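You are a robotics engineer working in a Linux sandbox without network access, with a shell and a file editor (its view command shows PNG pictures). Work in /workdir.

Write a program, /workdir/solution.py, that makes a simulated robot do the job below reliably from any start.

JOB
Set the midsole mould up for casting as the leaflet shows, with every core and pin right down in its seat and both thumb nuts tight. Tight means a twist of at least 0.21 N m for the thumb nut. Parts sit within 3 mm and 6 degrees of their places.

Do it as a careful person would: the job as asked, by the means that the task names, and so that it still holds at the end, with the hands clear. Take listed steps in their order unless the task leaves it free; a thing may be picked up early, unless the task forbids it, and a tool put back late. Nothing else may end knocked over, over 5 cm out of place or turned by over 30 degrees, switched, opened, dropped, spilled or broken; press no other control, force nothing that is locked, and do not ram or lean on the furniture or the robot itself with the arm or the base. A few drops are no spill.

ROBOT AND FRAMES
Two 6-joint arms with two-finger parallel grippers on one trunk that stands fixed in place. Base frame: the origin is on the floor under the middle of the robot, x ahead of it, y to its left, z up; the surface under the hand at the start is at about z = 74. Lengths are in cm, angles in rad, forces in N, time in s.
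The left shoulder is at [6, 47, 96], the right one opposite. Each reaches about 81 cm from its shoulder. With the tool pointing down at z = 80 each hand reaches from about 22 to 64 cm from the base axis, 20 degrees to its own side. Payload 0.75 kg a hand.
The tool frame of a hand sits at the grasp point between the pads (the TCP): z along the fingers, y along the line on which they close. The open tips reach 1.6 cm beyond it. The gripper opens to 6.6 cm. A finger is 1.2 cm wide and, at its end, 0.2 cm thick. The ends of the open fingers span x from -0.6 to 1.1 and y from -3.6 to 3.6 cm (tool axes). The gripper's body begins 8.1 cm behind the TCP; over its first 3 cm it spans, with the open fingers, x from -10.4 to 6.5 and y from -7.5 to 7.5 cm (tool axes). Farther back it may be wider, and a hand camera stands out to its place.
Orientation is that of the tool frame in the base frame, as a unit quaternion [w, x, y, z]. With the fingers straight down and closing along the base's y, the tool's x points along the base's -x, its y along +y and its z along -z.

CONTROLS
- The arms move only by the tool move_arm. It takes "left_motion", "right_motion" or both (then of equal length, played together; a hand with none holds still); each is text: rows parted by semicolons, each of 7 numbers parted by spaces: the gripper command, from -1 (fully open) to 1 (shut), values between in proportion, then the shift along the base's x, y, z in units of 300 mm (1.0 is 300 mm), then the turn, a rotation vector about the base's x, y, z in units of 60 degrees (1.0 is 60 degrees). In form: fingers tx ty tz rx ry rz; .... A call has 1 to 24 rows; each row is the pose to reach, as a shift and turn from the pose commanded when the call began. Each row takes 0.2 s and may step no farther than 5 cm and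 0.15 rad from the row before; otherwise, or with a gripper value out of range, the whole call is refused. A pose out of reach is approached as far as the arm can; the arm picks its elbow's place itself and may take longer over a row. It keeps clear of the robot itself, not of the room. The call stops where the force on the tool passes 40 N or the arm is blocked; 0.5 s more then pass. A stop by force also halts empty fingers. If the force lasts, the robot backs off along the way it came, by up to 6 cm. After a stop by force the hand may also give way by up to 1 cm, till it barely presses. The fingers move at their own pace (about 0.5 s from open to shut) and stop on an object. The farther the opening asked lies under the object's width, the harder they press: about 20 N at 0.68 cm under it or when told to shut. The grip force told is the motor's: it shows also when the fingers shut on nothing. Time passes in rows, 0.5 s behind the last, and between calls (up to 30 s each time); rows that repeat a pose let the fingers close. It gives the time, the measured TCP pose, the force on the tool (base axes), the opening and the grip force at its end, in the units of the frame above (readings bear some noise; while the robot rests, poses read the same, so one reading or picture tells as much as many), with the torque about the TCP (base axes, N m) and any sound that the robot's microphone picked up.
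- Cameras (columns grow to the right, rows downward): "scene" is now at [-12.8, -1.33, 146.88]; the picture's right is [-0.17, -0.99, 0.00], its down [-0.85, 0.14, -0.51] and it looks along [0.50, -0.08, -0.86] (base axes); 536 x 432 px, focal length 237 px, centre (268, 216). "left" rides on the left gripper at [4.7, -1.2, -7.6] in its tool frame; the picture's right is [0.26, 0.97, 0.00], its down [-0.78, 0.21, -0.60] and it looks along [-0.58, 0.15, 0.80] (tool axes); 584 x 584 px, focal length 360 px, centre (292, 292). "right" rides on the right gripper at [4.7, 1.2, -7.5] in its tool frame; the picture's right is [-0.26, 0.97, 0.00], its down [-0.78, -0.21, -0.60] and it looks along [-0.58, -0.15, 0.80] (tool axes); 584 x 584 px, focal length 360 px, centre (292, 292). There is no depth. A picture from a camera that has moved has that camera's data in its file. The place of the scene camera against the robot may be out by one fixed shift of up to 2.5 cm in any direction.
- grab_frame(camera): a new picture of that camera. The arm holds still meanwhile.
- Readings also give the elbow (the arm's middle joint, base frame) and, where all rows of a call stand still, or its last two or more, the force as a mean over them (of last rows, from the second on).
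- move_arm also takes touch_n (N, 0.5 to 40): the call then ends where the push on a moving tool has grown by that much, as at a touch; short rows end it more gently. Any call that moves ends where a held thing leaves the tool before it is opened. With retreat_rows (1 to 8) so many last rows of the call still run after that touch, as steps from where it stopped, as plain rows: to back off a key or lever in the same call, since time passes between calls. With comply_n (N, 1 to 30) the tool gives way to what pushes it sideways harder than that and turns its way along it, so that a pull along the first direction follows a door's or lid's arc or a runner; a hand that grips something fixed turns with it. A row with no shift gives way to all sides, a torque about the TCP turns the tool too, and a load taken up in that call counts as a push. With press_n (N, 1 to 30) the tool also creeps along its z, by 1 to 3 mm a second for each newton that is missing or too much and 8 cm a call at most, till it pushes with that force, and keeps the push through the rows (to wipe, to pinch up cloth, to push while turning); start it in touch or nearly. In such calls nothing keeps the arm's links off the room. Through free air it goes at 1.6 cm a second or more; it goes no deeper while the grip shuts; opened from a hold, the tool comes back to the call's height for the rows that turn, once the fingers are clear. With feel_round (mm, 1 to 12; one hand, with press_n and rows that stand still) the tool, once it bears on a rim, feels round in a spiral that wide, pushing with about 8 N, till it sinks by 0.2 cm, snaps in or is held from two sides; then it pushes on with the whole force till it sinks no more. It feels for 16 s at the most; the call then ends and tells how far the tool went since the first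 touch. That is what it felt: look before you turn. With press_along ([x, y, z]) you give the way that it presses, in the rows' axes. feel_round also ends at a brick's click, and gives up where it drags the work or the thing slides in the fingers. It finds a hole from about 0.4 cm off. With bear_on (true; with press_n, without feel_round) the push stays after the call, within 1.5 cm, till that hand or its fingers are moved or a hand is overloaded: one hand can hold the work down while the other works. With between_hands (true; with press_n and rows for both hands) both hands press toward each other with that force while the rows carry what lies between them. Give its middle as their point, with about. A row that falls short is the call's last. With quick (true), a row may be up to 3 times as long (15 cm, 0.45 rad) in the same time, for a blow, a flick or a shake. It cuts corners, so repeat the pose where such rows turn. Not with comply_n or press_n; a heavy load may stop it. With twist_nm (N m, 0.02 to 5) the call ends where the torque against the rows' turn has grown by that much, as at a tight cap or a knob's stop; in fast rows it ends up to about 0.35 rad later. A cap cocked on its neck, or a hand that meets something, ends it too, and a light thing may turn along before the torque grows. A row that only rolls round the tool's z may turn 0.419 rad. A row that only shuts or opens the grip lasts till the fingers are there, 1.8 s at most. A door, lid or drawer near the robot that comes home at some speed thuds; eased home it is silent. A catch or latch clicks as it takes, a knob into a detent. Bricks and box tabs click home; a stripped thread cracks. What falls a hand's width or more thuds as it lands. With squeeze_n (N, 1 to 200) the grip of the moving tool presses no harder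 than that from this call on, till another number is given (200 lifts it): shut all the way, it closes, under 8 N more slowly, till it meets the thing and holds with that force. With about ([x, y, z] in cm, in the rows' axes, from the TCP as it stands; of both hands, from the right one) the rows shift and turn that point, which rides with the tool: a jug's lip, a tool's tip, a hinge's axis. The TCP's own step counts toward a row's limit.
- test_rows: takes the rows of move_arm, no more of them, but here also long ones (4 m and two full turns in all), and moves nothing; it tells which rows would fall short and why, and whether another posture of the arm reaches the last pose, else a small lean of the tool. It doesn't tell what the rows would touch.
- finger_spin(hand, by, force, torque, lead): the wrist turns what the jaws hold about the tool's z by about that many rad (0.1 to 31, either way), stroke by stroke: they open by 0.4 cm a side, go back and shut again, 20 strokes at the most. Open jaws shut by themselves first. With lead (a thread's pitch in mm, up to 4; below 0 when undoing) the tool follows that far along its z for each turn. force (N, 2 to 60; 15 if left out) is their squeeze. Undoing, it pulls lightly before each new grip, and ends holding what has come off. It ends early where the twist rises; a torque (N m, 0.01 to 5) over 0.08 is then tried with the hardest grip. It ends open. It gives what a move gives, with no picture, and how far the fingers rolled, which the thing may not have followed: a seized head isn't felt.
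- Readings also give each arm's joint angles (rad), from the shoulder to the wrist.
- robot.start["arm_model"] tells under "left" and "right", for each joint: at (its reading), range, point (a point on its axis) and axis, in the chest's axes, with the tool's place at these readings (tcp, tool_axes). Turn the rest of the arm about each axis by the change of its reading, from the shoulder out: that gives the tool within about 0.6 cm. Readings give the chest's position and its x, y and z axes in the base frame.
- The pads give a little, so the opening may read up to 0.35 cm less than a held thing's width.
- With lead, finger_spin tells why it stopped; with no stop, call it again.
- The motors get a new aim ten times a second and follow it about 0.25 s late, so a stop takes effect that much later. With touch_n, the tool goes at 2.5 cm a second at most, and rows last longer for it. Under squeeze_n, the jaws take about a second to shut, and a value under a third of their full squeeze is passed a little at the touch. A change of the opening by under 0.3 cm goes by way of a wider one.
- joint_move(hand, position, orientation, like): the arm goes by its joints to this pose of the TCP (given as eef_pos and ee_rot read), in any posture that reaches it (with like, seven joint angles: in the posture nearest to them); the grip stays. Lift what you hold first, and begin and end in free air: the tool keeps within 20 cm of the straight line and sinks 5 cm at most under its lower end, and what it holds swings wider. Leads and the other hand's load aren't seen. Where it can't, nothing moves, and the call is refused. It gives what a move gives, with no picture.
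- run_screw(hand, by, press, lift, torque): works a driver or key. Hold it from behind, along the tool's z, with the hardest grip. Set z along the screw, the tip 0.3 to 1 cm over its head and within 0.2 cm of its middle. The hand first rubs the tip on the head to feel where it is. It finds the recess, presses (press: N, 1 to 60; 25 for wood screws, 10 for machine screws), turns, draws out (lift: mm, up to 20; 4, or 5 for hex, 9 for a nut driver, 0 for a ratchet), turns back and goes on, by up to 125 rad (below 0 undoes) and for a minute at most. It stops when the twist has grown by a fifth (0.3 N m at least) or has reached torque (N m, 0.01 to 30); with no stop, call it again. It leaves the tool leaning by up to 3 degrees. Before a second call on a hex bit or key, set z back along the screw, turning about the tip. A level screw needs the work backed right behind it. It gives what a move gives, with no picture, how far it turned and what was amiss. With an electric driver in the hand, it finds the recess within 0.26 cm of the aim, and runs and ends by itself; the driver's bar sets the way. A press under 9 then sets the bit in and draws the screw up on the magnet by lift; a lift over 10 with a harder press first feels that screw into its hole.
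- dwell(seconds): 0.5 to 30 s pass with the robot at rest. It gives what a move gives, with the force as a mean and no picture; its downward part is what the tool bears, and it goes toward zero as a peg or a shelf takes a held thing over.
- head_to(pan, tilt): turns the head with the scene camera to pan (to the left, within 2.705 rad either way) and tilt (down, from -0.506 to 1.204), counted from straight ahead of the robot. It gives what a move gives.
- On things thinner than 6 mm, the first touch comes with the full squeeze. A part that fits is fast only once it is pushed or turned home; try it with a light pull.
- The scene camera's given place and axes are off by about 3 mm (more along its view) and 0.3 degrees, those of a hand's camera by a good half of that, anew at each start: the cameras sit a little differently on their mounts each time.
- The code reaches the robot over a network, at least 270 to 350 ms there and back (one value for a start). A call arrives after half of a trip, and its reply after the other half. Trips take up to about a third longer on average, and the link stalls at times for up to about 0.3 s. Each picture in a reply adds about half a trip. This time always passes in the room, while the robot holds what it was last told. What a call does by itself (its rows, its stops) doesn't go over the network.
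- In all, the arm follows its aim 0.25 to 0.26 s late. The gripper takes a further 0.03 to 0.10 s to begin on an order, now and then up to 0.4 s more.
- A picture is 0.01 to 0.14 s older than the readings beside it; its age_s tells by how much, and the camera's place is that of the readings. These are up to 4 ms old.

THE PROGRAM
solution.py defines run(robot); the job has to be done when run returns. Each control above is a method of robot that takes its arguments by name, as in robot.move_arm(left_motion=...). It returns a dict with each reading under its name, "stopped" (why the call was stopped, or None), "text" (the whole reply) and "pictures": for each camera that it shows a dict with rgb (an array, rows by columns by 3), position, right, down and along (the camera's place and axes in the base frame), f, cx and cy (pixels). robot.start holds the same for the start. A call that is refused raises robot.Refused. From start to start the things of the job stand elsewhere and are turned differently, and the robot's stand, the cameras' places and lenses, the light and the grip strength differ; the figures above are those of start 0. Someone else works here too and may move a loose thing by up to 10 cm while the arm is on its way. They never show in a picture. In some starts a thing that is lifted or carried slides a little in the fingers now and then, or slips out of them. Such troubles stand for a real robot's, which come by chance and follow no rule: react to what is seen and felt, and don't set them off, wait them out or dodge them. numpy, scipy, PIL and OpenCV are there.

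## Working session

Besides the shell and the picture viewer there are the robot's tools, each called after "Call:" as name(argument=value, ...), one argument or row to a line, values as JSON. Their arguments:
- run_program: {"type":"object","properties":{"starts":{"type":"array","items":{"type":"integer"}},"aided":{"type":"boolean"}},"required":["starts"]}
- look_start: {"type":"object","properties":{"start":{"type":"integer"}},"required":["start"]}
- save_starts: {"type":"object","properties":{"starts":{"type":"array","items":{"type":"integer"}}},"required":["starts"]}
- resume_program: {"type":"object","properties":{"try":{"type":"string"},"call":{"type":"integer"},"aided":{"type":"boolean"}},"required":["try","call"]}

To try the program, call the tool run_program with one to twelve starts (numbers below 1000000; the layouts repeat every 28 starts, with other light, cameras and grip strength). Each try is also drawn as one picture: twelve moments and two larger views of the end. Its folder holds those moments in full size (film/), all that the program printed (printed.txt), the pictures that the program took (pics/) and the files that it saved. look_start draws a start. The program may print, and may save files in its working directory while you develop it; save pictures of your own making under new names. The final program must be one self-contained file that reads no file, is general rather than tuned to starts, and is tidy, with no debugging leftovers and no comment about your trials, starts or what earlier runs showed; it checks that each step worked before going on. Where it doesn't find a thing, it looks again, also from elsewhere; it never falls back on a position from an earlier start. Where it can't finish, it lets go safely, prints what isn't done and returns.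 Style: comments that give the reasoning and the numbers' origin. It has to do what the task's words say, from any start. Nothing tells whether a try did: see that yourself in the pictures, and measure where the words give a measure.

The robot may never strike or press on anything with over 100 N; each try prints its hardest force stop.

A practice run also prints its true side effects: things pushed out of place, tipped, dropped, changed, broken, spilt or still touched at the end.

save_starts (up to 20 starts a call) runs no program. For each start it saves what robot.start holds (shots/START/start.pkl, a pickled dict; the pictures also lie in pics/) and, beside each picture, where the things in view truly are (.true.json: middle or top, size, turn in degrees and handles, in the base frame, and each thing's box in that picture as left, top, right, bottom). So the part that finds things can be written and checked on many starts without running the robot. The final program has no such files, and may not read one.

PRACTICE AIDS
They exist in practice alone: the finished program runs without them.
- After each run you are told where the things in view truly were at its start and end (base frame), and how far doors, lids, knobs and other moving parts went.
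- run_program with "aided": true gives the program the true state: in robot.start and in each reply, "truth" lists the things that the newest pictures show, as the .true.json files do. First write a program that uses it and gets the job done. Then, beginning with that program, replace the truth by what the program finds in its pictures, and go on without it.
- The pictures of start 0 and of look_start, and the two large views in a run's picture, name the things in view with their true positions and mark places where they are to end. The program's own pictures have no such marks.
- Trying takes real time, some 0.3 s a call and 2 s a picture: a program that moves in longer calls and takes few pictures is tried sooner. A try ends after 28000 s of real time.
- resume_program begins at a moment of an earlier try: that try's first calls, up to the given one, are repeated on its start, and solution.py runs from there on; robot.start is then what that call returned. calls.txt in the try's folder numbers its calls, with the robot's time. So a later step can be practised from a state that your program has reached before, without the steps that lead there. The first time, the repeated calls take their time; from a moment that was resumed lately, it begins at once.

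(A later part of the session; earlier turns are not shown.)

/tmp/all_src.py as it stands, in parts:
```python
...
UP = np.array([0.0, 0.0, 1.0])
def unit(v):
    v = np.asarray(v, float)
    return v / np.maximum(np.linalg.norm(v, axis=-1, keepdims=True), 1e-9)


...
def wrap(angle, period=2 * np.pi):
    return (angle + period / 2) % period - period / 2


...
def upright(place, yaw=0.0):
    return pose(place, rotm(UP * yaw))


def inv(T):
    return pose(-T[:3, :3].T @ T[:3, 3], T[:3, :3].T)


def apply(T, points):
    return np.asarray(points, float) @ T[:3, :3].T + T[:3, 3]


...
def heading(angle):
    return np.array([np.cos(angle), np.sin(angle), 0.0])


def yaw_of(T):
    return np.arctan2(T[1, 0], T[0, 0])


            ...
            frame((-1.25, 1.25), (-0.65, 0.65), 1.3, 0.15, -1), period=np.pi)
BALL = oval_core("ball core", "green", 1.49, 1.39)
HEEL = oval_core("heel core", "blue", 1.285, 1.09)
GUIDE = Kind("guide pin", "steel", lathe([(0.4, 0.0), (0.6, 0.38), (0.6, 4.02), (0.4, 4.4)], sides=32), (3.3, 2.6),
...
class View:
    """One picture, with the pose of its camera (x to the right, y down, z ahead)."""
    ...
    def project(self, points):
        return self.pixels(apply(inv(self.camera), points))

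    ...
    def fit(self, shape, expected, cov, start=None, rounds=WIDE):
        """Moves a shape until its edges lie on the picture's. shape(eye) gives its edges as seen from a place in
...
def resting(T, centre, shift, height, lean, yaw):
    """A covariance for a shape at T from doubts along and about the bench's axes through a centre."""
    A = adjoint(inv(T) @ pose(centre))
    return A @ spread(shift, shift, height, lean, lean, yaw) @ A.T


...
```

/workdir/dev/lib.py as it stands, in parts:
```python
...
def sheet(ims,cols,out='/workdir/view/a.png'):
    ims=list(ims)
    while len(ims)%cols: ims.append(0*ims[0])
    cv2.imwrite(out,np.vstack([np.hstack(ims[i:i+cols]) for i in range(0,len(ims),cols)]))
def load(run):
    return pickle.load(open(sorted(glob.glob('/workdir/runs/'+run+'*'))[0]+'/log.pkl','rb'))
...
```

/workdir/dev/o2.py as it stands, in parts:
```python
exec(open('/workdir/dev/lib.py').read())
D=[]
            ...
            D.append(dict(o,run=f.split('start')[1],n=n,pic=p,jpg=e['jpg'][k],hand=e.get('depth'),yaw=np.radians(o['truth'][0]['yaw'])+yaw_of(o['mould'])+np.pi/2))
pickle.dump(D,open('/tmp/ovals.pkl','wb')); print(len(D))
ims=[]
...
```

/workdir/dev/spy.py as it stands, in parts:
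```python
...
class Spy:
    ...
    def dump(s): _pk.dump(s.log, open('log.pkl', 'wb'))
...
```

View /workdir/view/a.png

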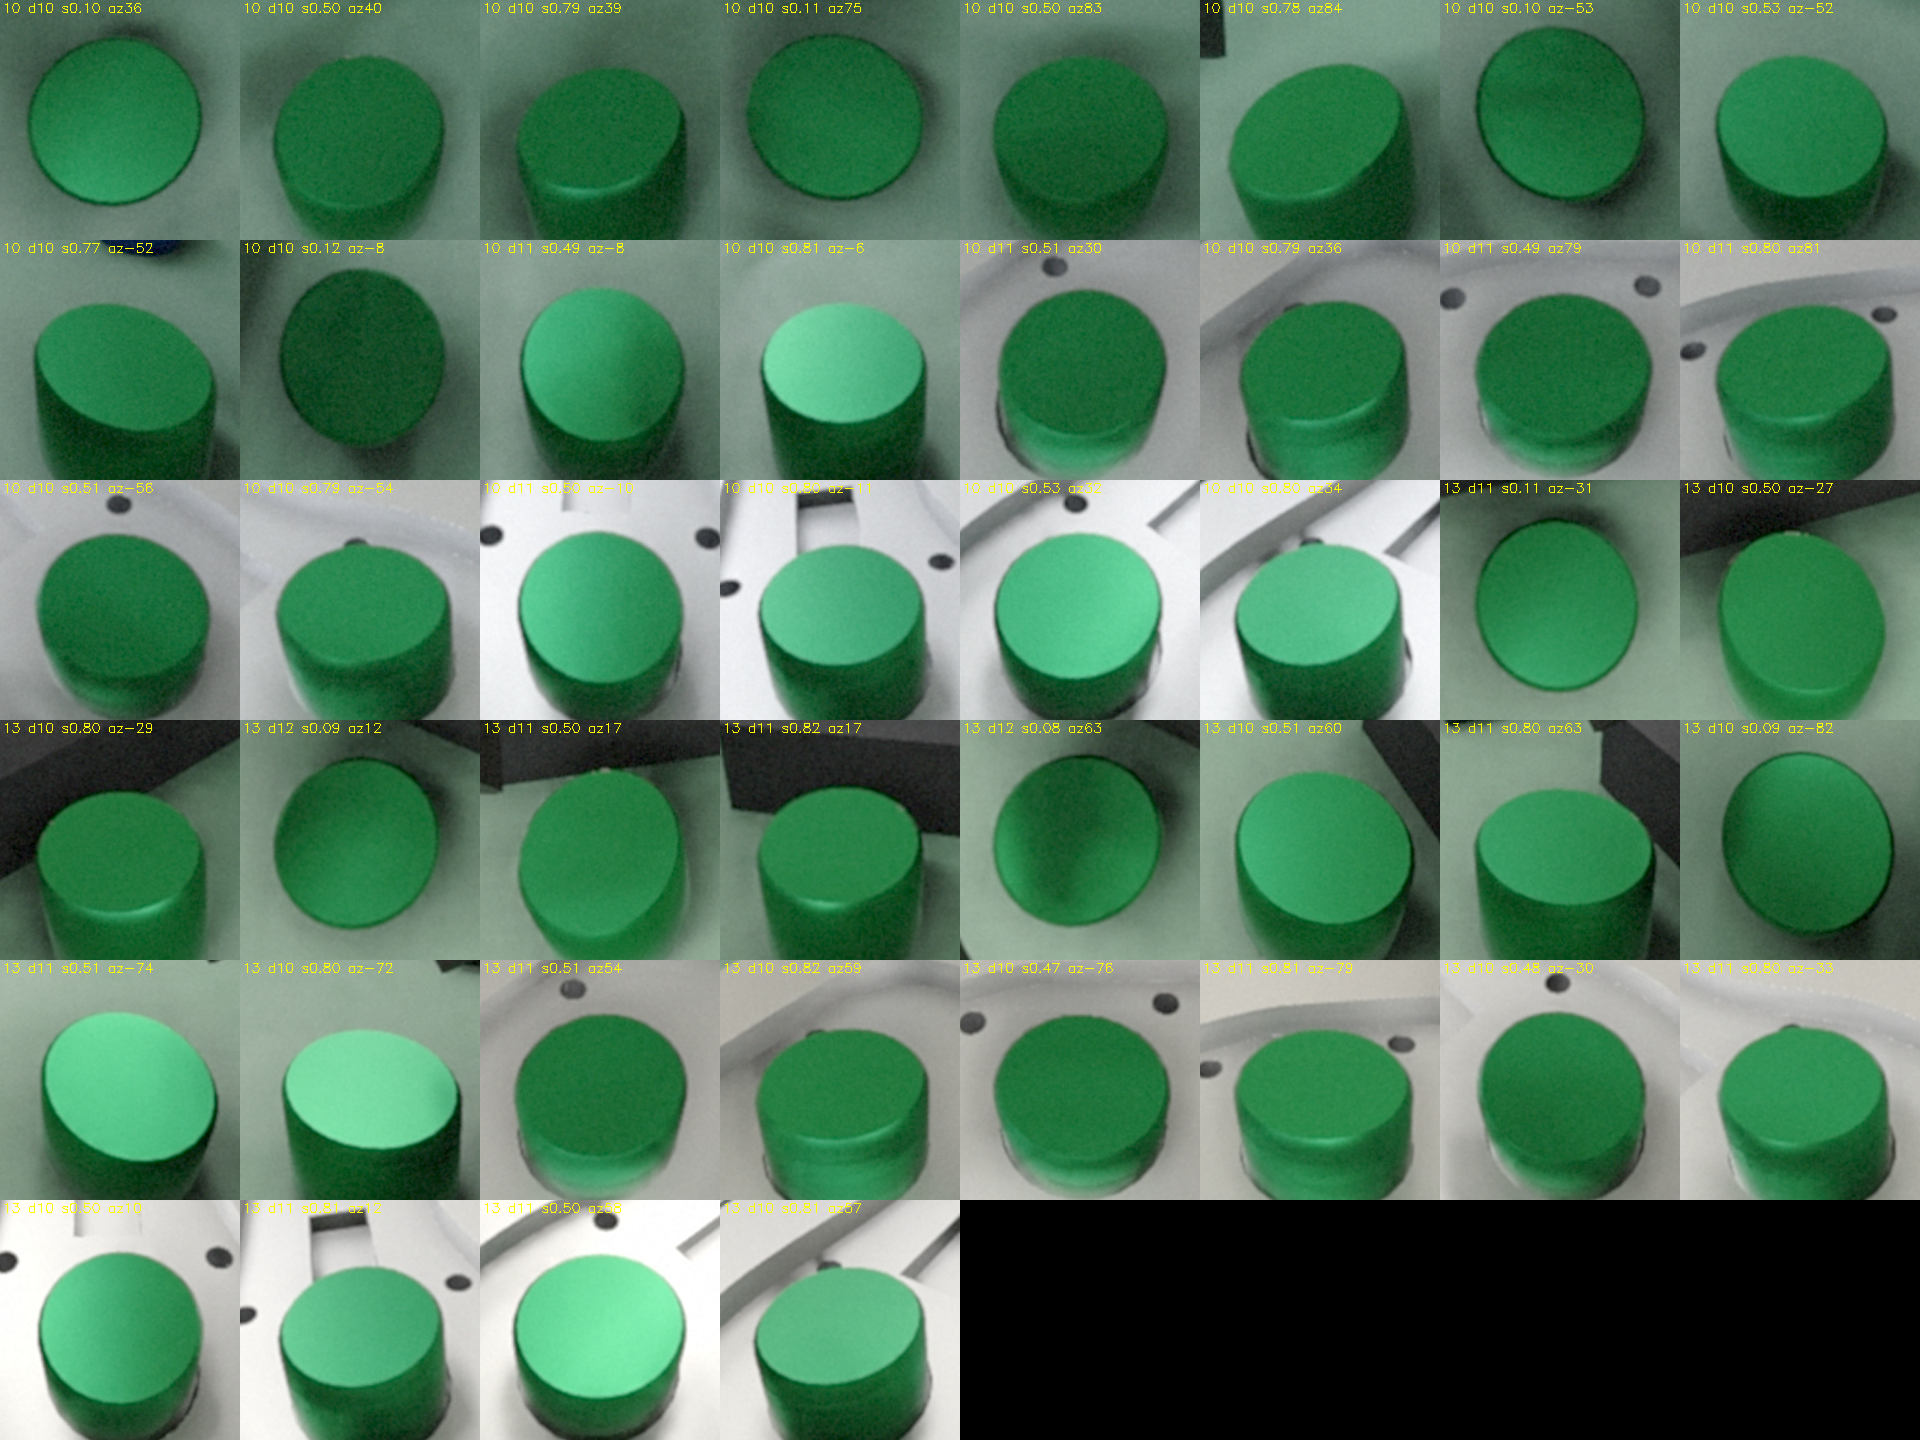

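```bash
cd /workdir; cat > dev/o3.py <<'E'
exec(open('/workdir/dev/lib.py').read())
D=pickle.load(open('/tmp/ovals.pkl','rb')); K={'ball core':BALL,'heel core':HEEL}
for d in D:
    v=View(dict(d['pic'],rgb=cv2.imdecode(d['jpg'],1))); v.camera=d['camera']; d['v']=v; k=K[d['kind']]
    T=d['T']; f=v.fit(k.edges,T,resting(T,T[:3,3],0.2,0.05,0.002,0.2)); d['T']=f.T; d['old']=np.degrees(wrap(yaw_of(f.T)-d['yaw'],np.pi))
    top=apply(d['T'],(0,0,2.2)); ray=top-v.camera[:3,3]; d['top']=top; d['slant']=np.arccos(-unit(ray)[2]); d['az']=np.arctan2(ray[1],ray[0])
    th=d['az']+np.pi+np.arange(360)*np.pi/180; a,b=k.length/2-.11,k.width/2-.11
    R=a*b/np.hypot(b*np.cos(th-d['yaw']),a*np.sin(th-d['yaw'])); r=R+np.arange(-0.3,0.301,0.01)[:,None]
    P=top+r[...,None]*np.stack([np.cos(th),np.sin(th),0*th],-1)
    d['polar']=cv2.remap(v.rgb,v.project(P).astype(np.float32),None,cv2.INTER_CUBIC)
    v.blurs={}; v.rgb=v.rgb.astype(np.uint8); del v.cells; del d['jpg']
pickle.dump(D,open('/tmp/ovals2.pkl','wb'))
ims=[]
for d in [d for d in D if d['kind']=='ball core' and d['run'] in ('10','13')]:
    im=np.uint8(255*(np.clip(d['polar'][::-1,:,::-1],0,255)/255)**0.6); im=cv2.resize(im,(480,122)); cv2.putText(im,'%s s%.1f %.0f'%(d['run'],d['slant'],d['old']),(2,118),0,0.45,(0,255,255)); ims.append(im)
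sheet(ims,4)
E
python3 dev/o3.py
```

```text
(no output)
```

View /workdir/view/a.png

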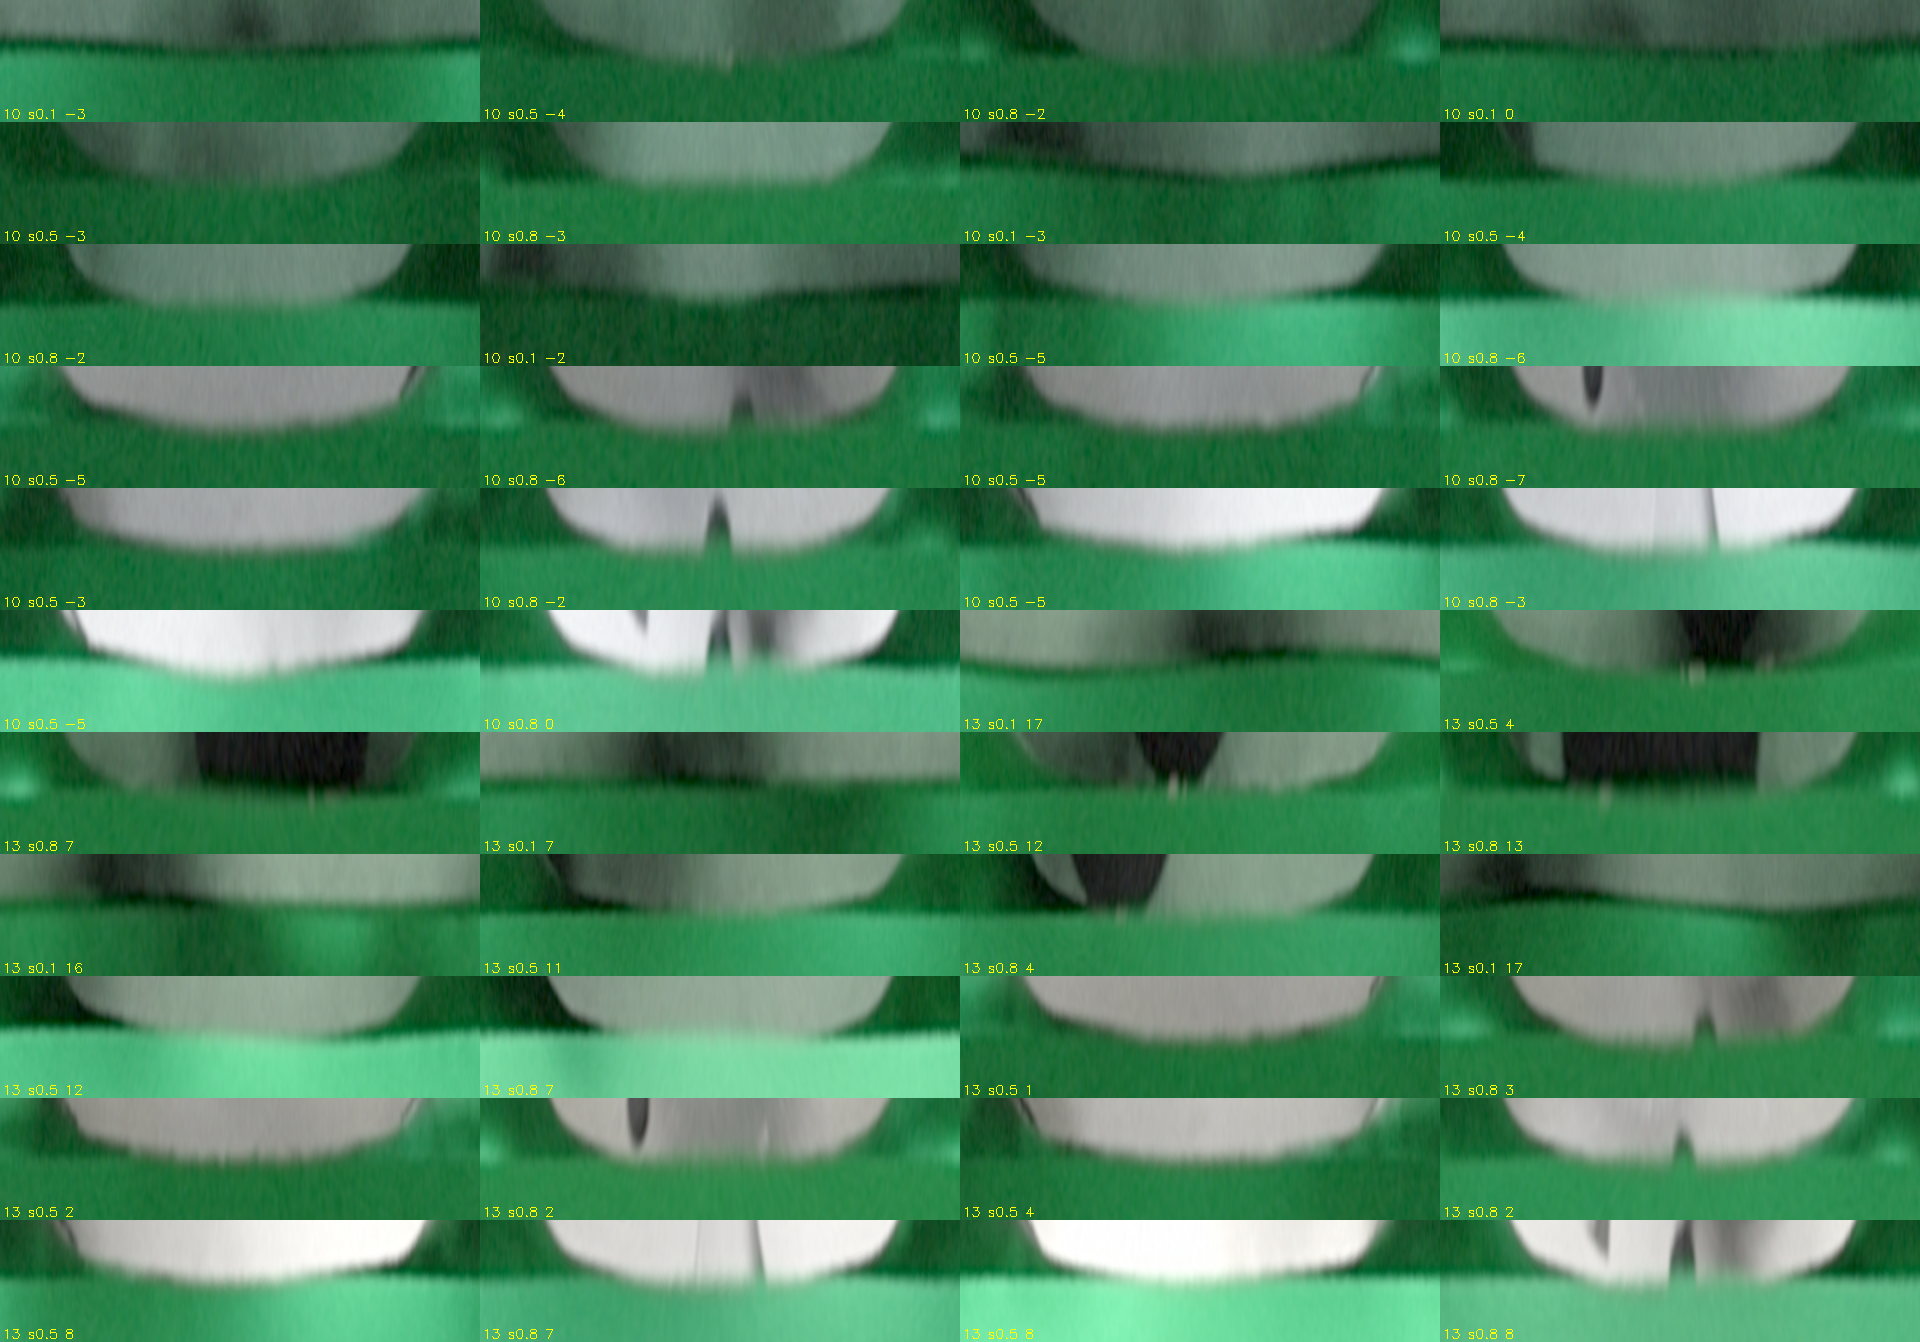

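```bash
cd /workdir; cat > dev/o4.py <<'E'
exec(open('/workdir/dev/lib.py').read())
D=pickle.load(open('/tmp/ovals2.pkl','rb')); K={'ball core':BALL,'heel core':HEEL}
def est(d,gamma=1.0,sigma=0.7,gap=3.0,squash=0.004,c0=0.08,free=False):
    v,k=d['v'],K[d['kind']]; top=d['top'].copy(); yaw=yaw_of(d['T']); a,b=k.length/2-.11,k.width/2-.11; eye=v.camera[:3,3]
    img=cv2.GaussianBlur((v.rgb.astype(np.float32)/255)**gamma,(0,0),sigma)
    t=np.arange(120)*np.pi/60; x=np.zeros(5)
    for reach in (2.0,1.5,1.2):
        T=upright(top,yaw); S=1+x[3]
        rim=apply(T,np.c_[S*a*np.cos(t),S*b*np.sin(t),0*t]); out=unit(np.c_[b*np.cos(t),a*np.sin(t),0*t])@T[:3,:3].T
        px=v.project(rim); tang=unit(np.roll(px,-1,0)-np.roll(px,1,0)); nrm=np.c_[tang[:,1],-tang[:,0]]
        move=lambda dP:((v.project(rim+dP)-px)*nrm).sum(1)
        nrm*=np.sign(move(0.01*out))[:,None]
        cham=move(0.11*out-0.23*UP)
        offs=np.arange(-3.5,3.51,0.25)
        prof=sum(cv2.remap(img,(px[:,None]+offs[:,None]*nrm[:,None]+s*tang[:,None]).astype(np.float32),None,cv2.INTER_CUBIC) for s in (-1,0,1))/3
        step=prof[:,20:25].mean(1)-prof[:,4:9].mean(1)
        slope=(prof[:,2:]-prof[:,:-2])@np.eye(3); g=(slope*unit(step)[:,None]).sum(-1); o=offs[1:-1]
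        best=np.clip((g*(np.abs(o)<=reach)).argmax(1),1,len(o)-2); r=np.arange(len(t))
        g0,g1,g2=(g[r,best+j] for j in (-1,0,1)); ispk=(g1>=g0)&(g1>=g2)
        off=o[best]+0.25*np.clip(0.5*(g0-g2)/np.minimum(g0-2*g1+g2,-1e-9),-.5,.5)
        con=np.linalg.norm(step,axis=1)/(prof.mean((1,2))+0.1**gamma)/gamma
        w=ispk*con**2/(con**2+c0**2*9)*np.where((cham>gap)|(cham<0),1,0.03)
        az=np.arctan2(*(top-eye)[1::-1]); along=heading(az)
        J=np.c_[move(np.array([.01,0,0])),move(np.array([0,.01,0])),move(0.01*np.cross(UP,rim-top)),move(0.01*(rim-top)),move(0.01*((rim-top)@along)[:,None]*along)]/0.01
        P=np.diag(1/np.array([0.3,0.3,1.0,0.02,squash])**2); dx=np.zeros(5)
        for _ in range(6):
            e=off-J@dx; W=w/(1+(e/0.35)**2)/0.5**2
            H=J.T@(J*W[:,None])+P; dx=np.linalg.solve(H,J.T@(W*off)-P@np.r_[0,0,0,x[3],0])
        top[:2]+=dx[:2]; yaw+=dx[2]; x[3]+=dx[3]
    return np.degrees(wrap(yaw-d['yaw'],np.pi)),np.degrees(np.sqrt(np.linalg.inv(H)[2,2])),dx[4],x[3]
if __name__=='__main__':
  for kw in [dict(),dict(gamma=2.2),dict(gamma=1.5),dict(gap=2),dict(gap=4),dict(squash=0.001),dict(squash=0.015),dict(c0=0.2),dict(sigma=1.0)]:
    R=np.array([est(d,**kw) for d in D]); s=''
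    for kind in K:
      for tag in ('bench','seat'):
        for sl in (0.1,0.5,0.8):
            m=np.array([d['kind']==kind and d['tag']==tag and abs(d['slant']-sl)<0.15 for d in D])
            if m.any(): w=1/R[m,1]**2; s+=' %s%s%.1f: %.1f/%.1f'%(kind[0],tag[0],sl,np.sqrt(np.mean(R[m,0]**2)),np.sqrt((w*R[m,0]**2).sum()/w.sum()))
    print(kw,s)
E
python3 dev/o4.py
```

```text
{}  bb0.1: 8.2/4.3 bb0.5: 3.6/3.4 bb0.8: 3.0/2.8 bs0.5: 4.6/3.8 bs0.8: 3.3/2.8 hb0.5: 0.7/0.6 hb0.8: 0.8/0.8 hs0.5: 1.4/1.4 hs0.8: 1.2/1.1
{'gamma': 2.2}  bb0.1: 6.6/3.0 bb0.5: 4.1/3.6 bb0.8: 1.9/2.1 bs0.5: 3.7/3.2 bs0.8: 2.0/1.8 hb0.5: 1.6/1.5 hb0.8: 1.1/1.0 hs0.5: 1.2/1.2 hs0.8: 1.4/1.3
{'gamma': 1.5}  bb0.1: 6.1/2.6 bb0.5: 3.9/3.5 bb0.8: 2.4/2.5 bs0.5: 4.1/3.5 bs0.8: 2.6/2.2 hb0.5: 1.1/1.0 hb0.8: 1.0/0.9 hs0.5: 1.1/1.1 hs0.8: 1.2/1.1
{'gap': 2}  bb0.1: 4.2/3.6 bb0.5: 3.6/3.2 bb0.8: 3.1/2.9 bs0.5: 6.8/5.5 bs0.8: 3.4/2.8 hb0.5: 1.0/0.9 hb0.8: 0.8/0.8 hs0.5: 1.6/1.6 hs0.8: 1.2/1.2
{'gap': 4}  bb0.1: 3.4/1.8 bb0.5: 4.1/3.6 bb0.8: 3.2/3.0 bs0.5: 3.9/3.4 bs0.8: 3.0/2.5 hb0.5: 0.7/0.7 hb0.8: 0.8/0.8 hs0.5: 1.4/1.4 hs0.8: 1.2/1.2
{'squash': 0.001}  bb0.1: 7.7/3.7 bb0.5: 3.6/3.2 bb0.8: 3.0/2.8 bs0.5: 4.4/3.7 bs0.8: 3.2/2.9 hb0.5: 0.8/0.7 hb0.8: 0.9/0.9 hs0.5: 1.5/1.5 hs0.8: 1.2/1.2
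{'squash': 0.015}  bb0.1: 6.4/4.2 bb0.5: 4.3/3.7 bb0.8: 4.6/3.3 bs0.5: 5.1/3.7 bs0.8: 4.3/2.6 hb0.5: 0.8/0.8 hb0.8: 0.7/0.7 hs0.5: 0.9/0.9 hs0.8: 1.3/1.2
{'c0': 0.2}  bb0.1: 6.8/3.7 bb0.5: 3.2/2.8 bb0.8: 2.8/2.5 bs0.5: 6.1/4.6 bs0.8: 3.1/2.5 hb0.5: 0.7/0.7 hb0.8: 0.9/0.8 hs0.5: 1.2/1.1 hs0.8: 1.2/1.1
{'sigma': 1.0}  bb0.1: 9.6/5.4 bb0.5: 4.0/3.7 bb0.8: 3.5/3.4 bs0.5: 5.6/4.5 bs0.8: 3.4/2.9 hb0.5: 0.8/0.8 hb0.8: 0.9/0.9 hs0.5: 1.7/1.8 hs0.8: 1.1/1.1
```

```bash
cd /workdir; ls; wc -l src/* dev/*; ls runs | tail -5
```

```text
dev
pics
runs
shots
solution.py
src
start0
view
   110 src/00_head.py
   137 src/10_solids.py
   109 src/20_shapes.py
   104 src/25_parts.py
   240 src/30_vision.py
   333 src/40_arm.py
   239 src/50_bench.py
   282 src/60_plan.py
   288 src/70_hands.py
   284 src/80_job.py
    10 dev/a3.py
    39 dev/ba.py
    11 dev/ba1.py
    17 dev/ba2.py
    43 dev/ba3.py
    25 dev/base0.py
     9 dev/build.py
    19 dev/c1.py
    18 dev/c2.py
    19 dev/col.py
    68 dev/dbg.py
    19 dev/e1.py
    18 dev/e2.py
    15 dev/e3.py
    39 dev/e4.py
    14 dev/e5.py
    11 dev/ed.py
    19 dev/er1.py
    19 dev/er2.py
    12 dev/er3.py
   354 dev/err.pkl
    16 dev/g1.py
    21 dev/g2.py
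    23 dev/j1.py
    13 dev/j2.py
    10 dev/j3.py
    11 dev/j4.py
    21 dev/j5.py
     6 dev/k1.py
    55 dev/kin.py
    40 dev/lib.py
    47 dev/models.py
    16 dev/mont.py
     0 dev/mould.json
    14 dev/mv.py
    11 dev/o1.py
    15 dev/o2.py
    16 dev/o3.py
    39 dev/o4.py
    37 dev/p1.py
     7 dev/p2.py
    16 dev/p3.py
     0 dev/plate.json
    18 dev/r1.py
    23 dev/r2.py
    14 dev/s1.py
    50 dev/spy.py
    26 dev/t1.py
    15 dev/t2.py
     6 dev/t3.py
    40 dev/t4.py
    40 dev/t4b.py
    28 dev/t5.py
    38 dev/t6.py
    12 dev/t7.py
   101 dev/trk.py
    13 dev/v1.py
    64 dev/x0.py
    15 dev/x1.py
    20 dev/x2.py
    13 dev/x3.py
    15 dev/x4.py
    17 dev/x5.py
    31 dev/x6.py
    44 dev/x7.py
    51 dev/x8.py
    21 dev/y1.py
    28 dev/y2.py
    22 dev/y3.py
    41 dev/z1.py
  4164 total
026_start25
026_start4
026_start6
026_start7
026_start9
```

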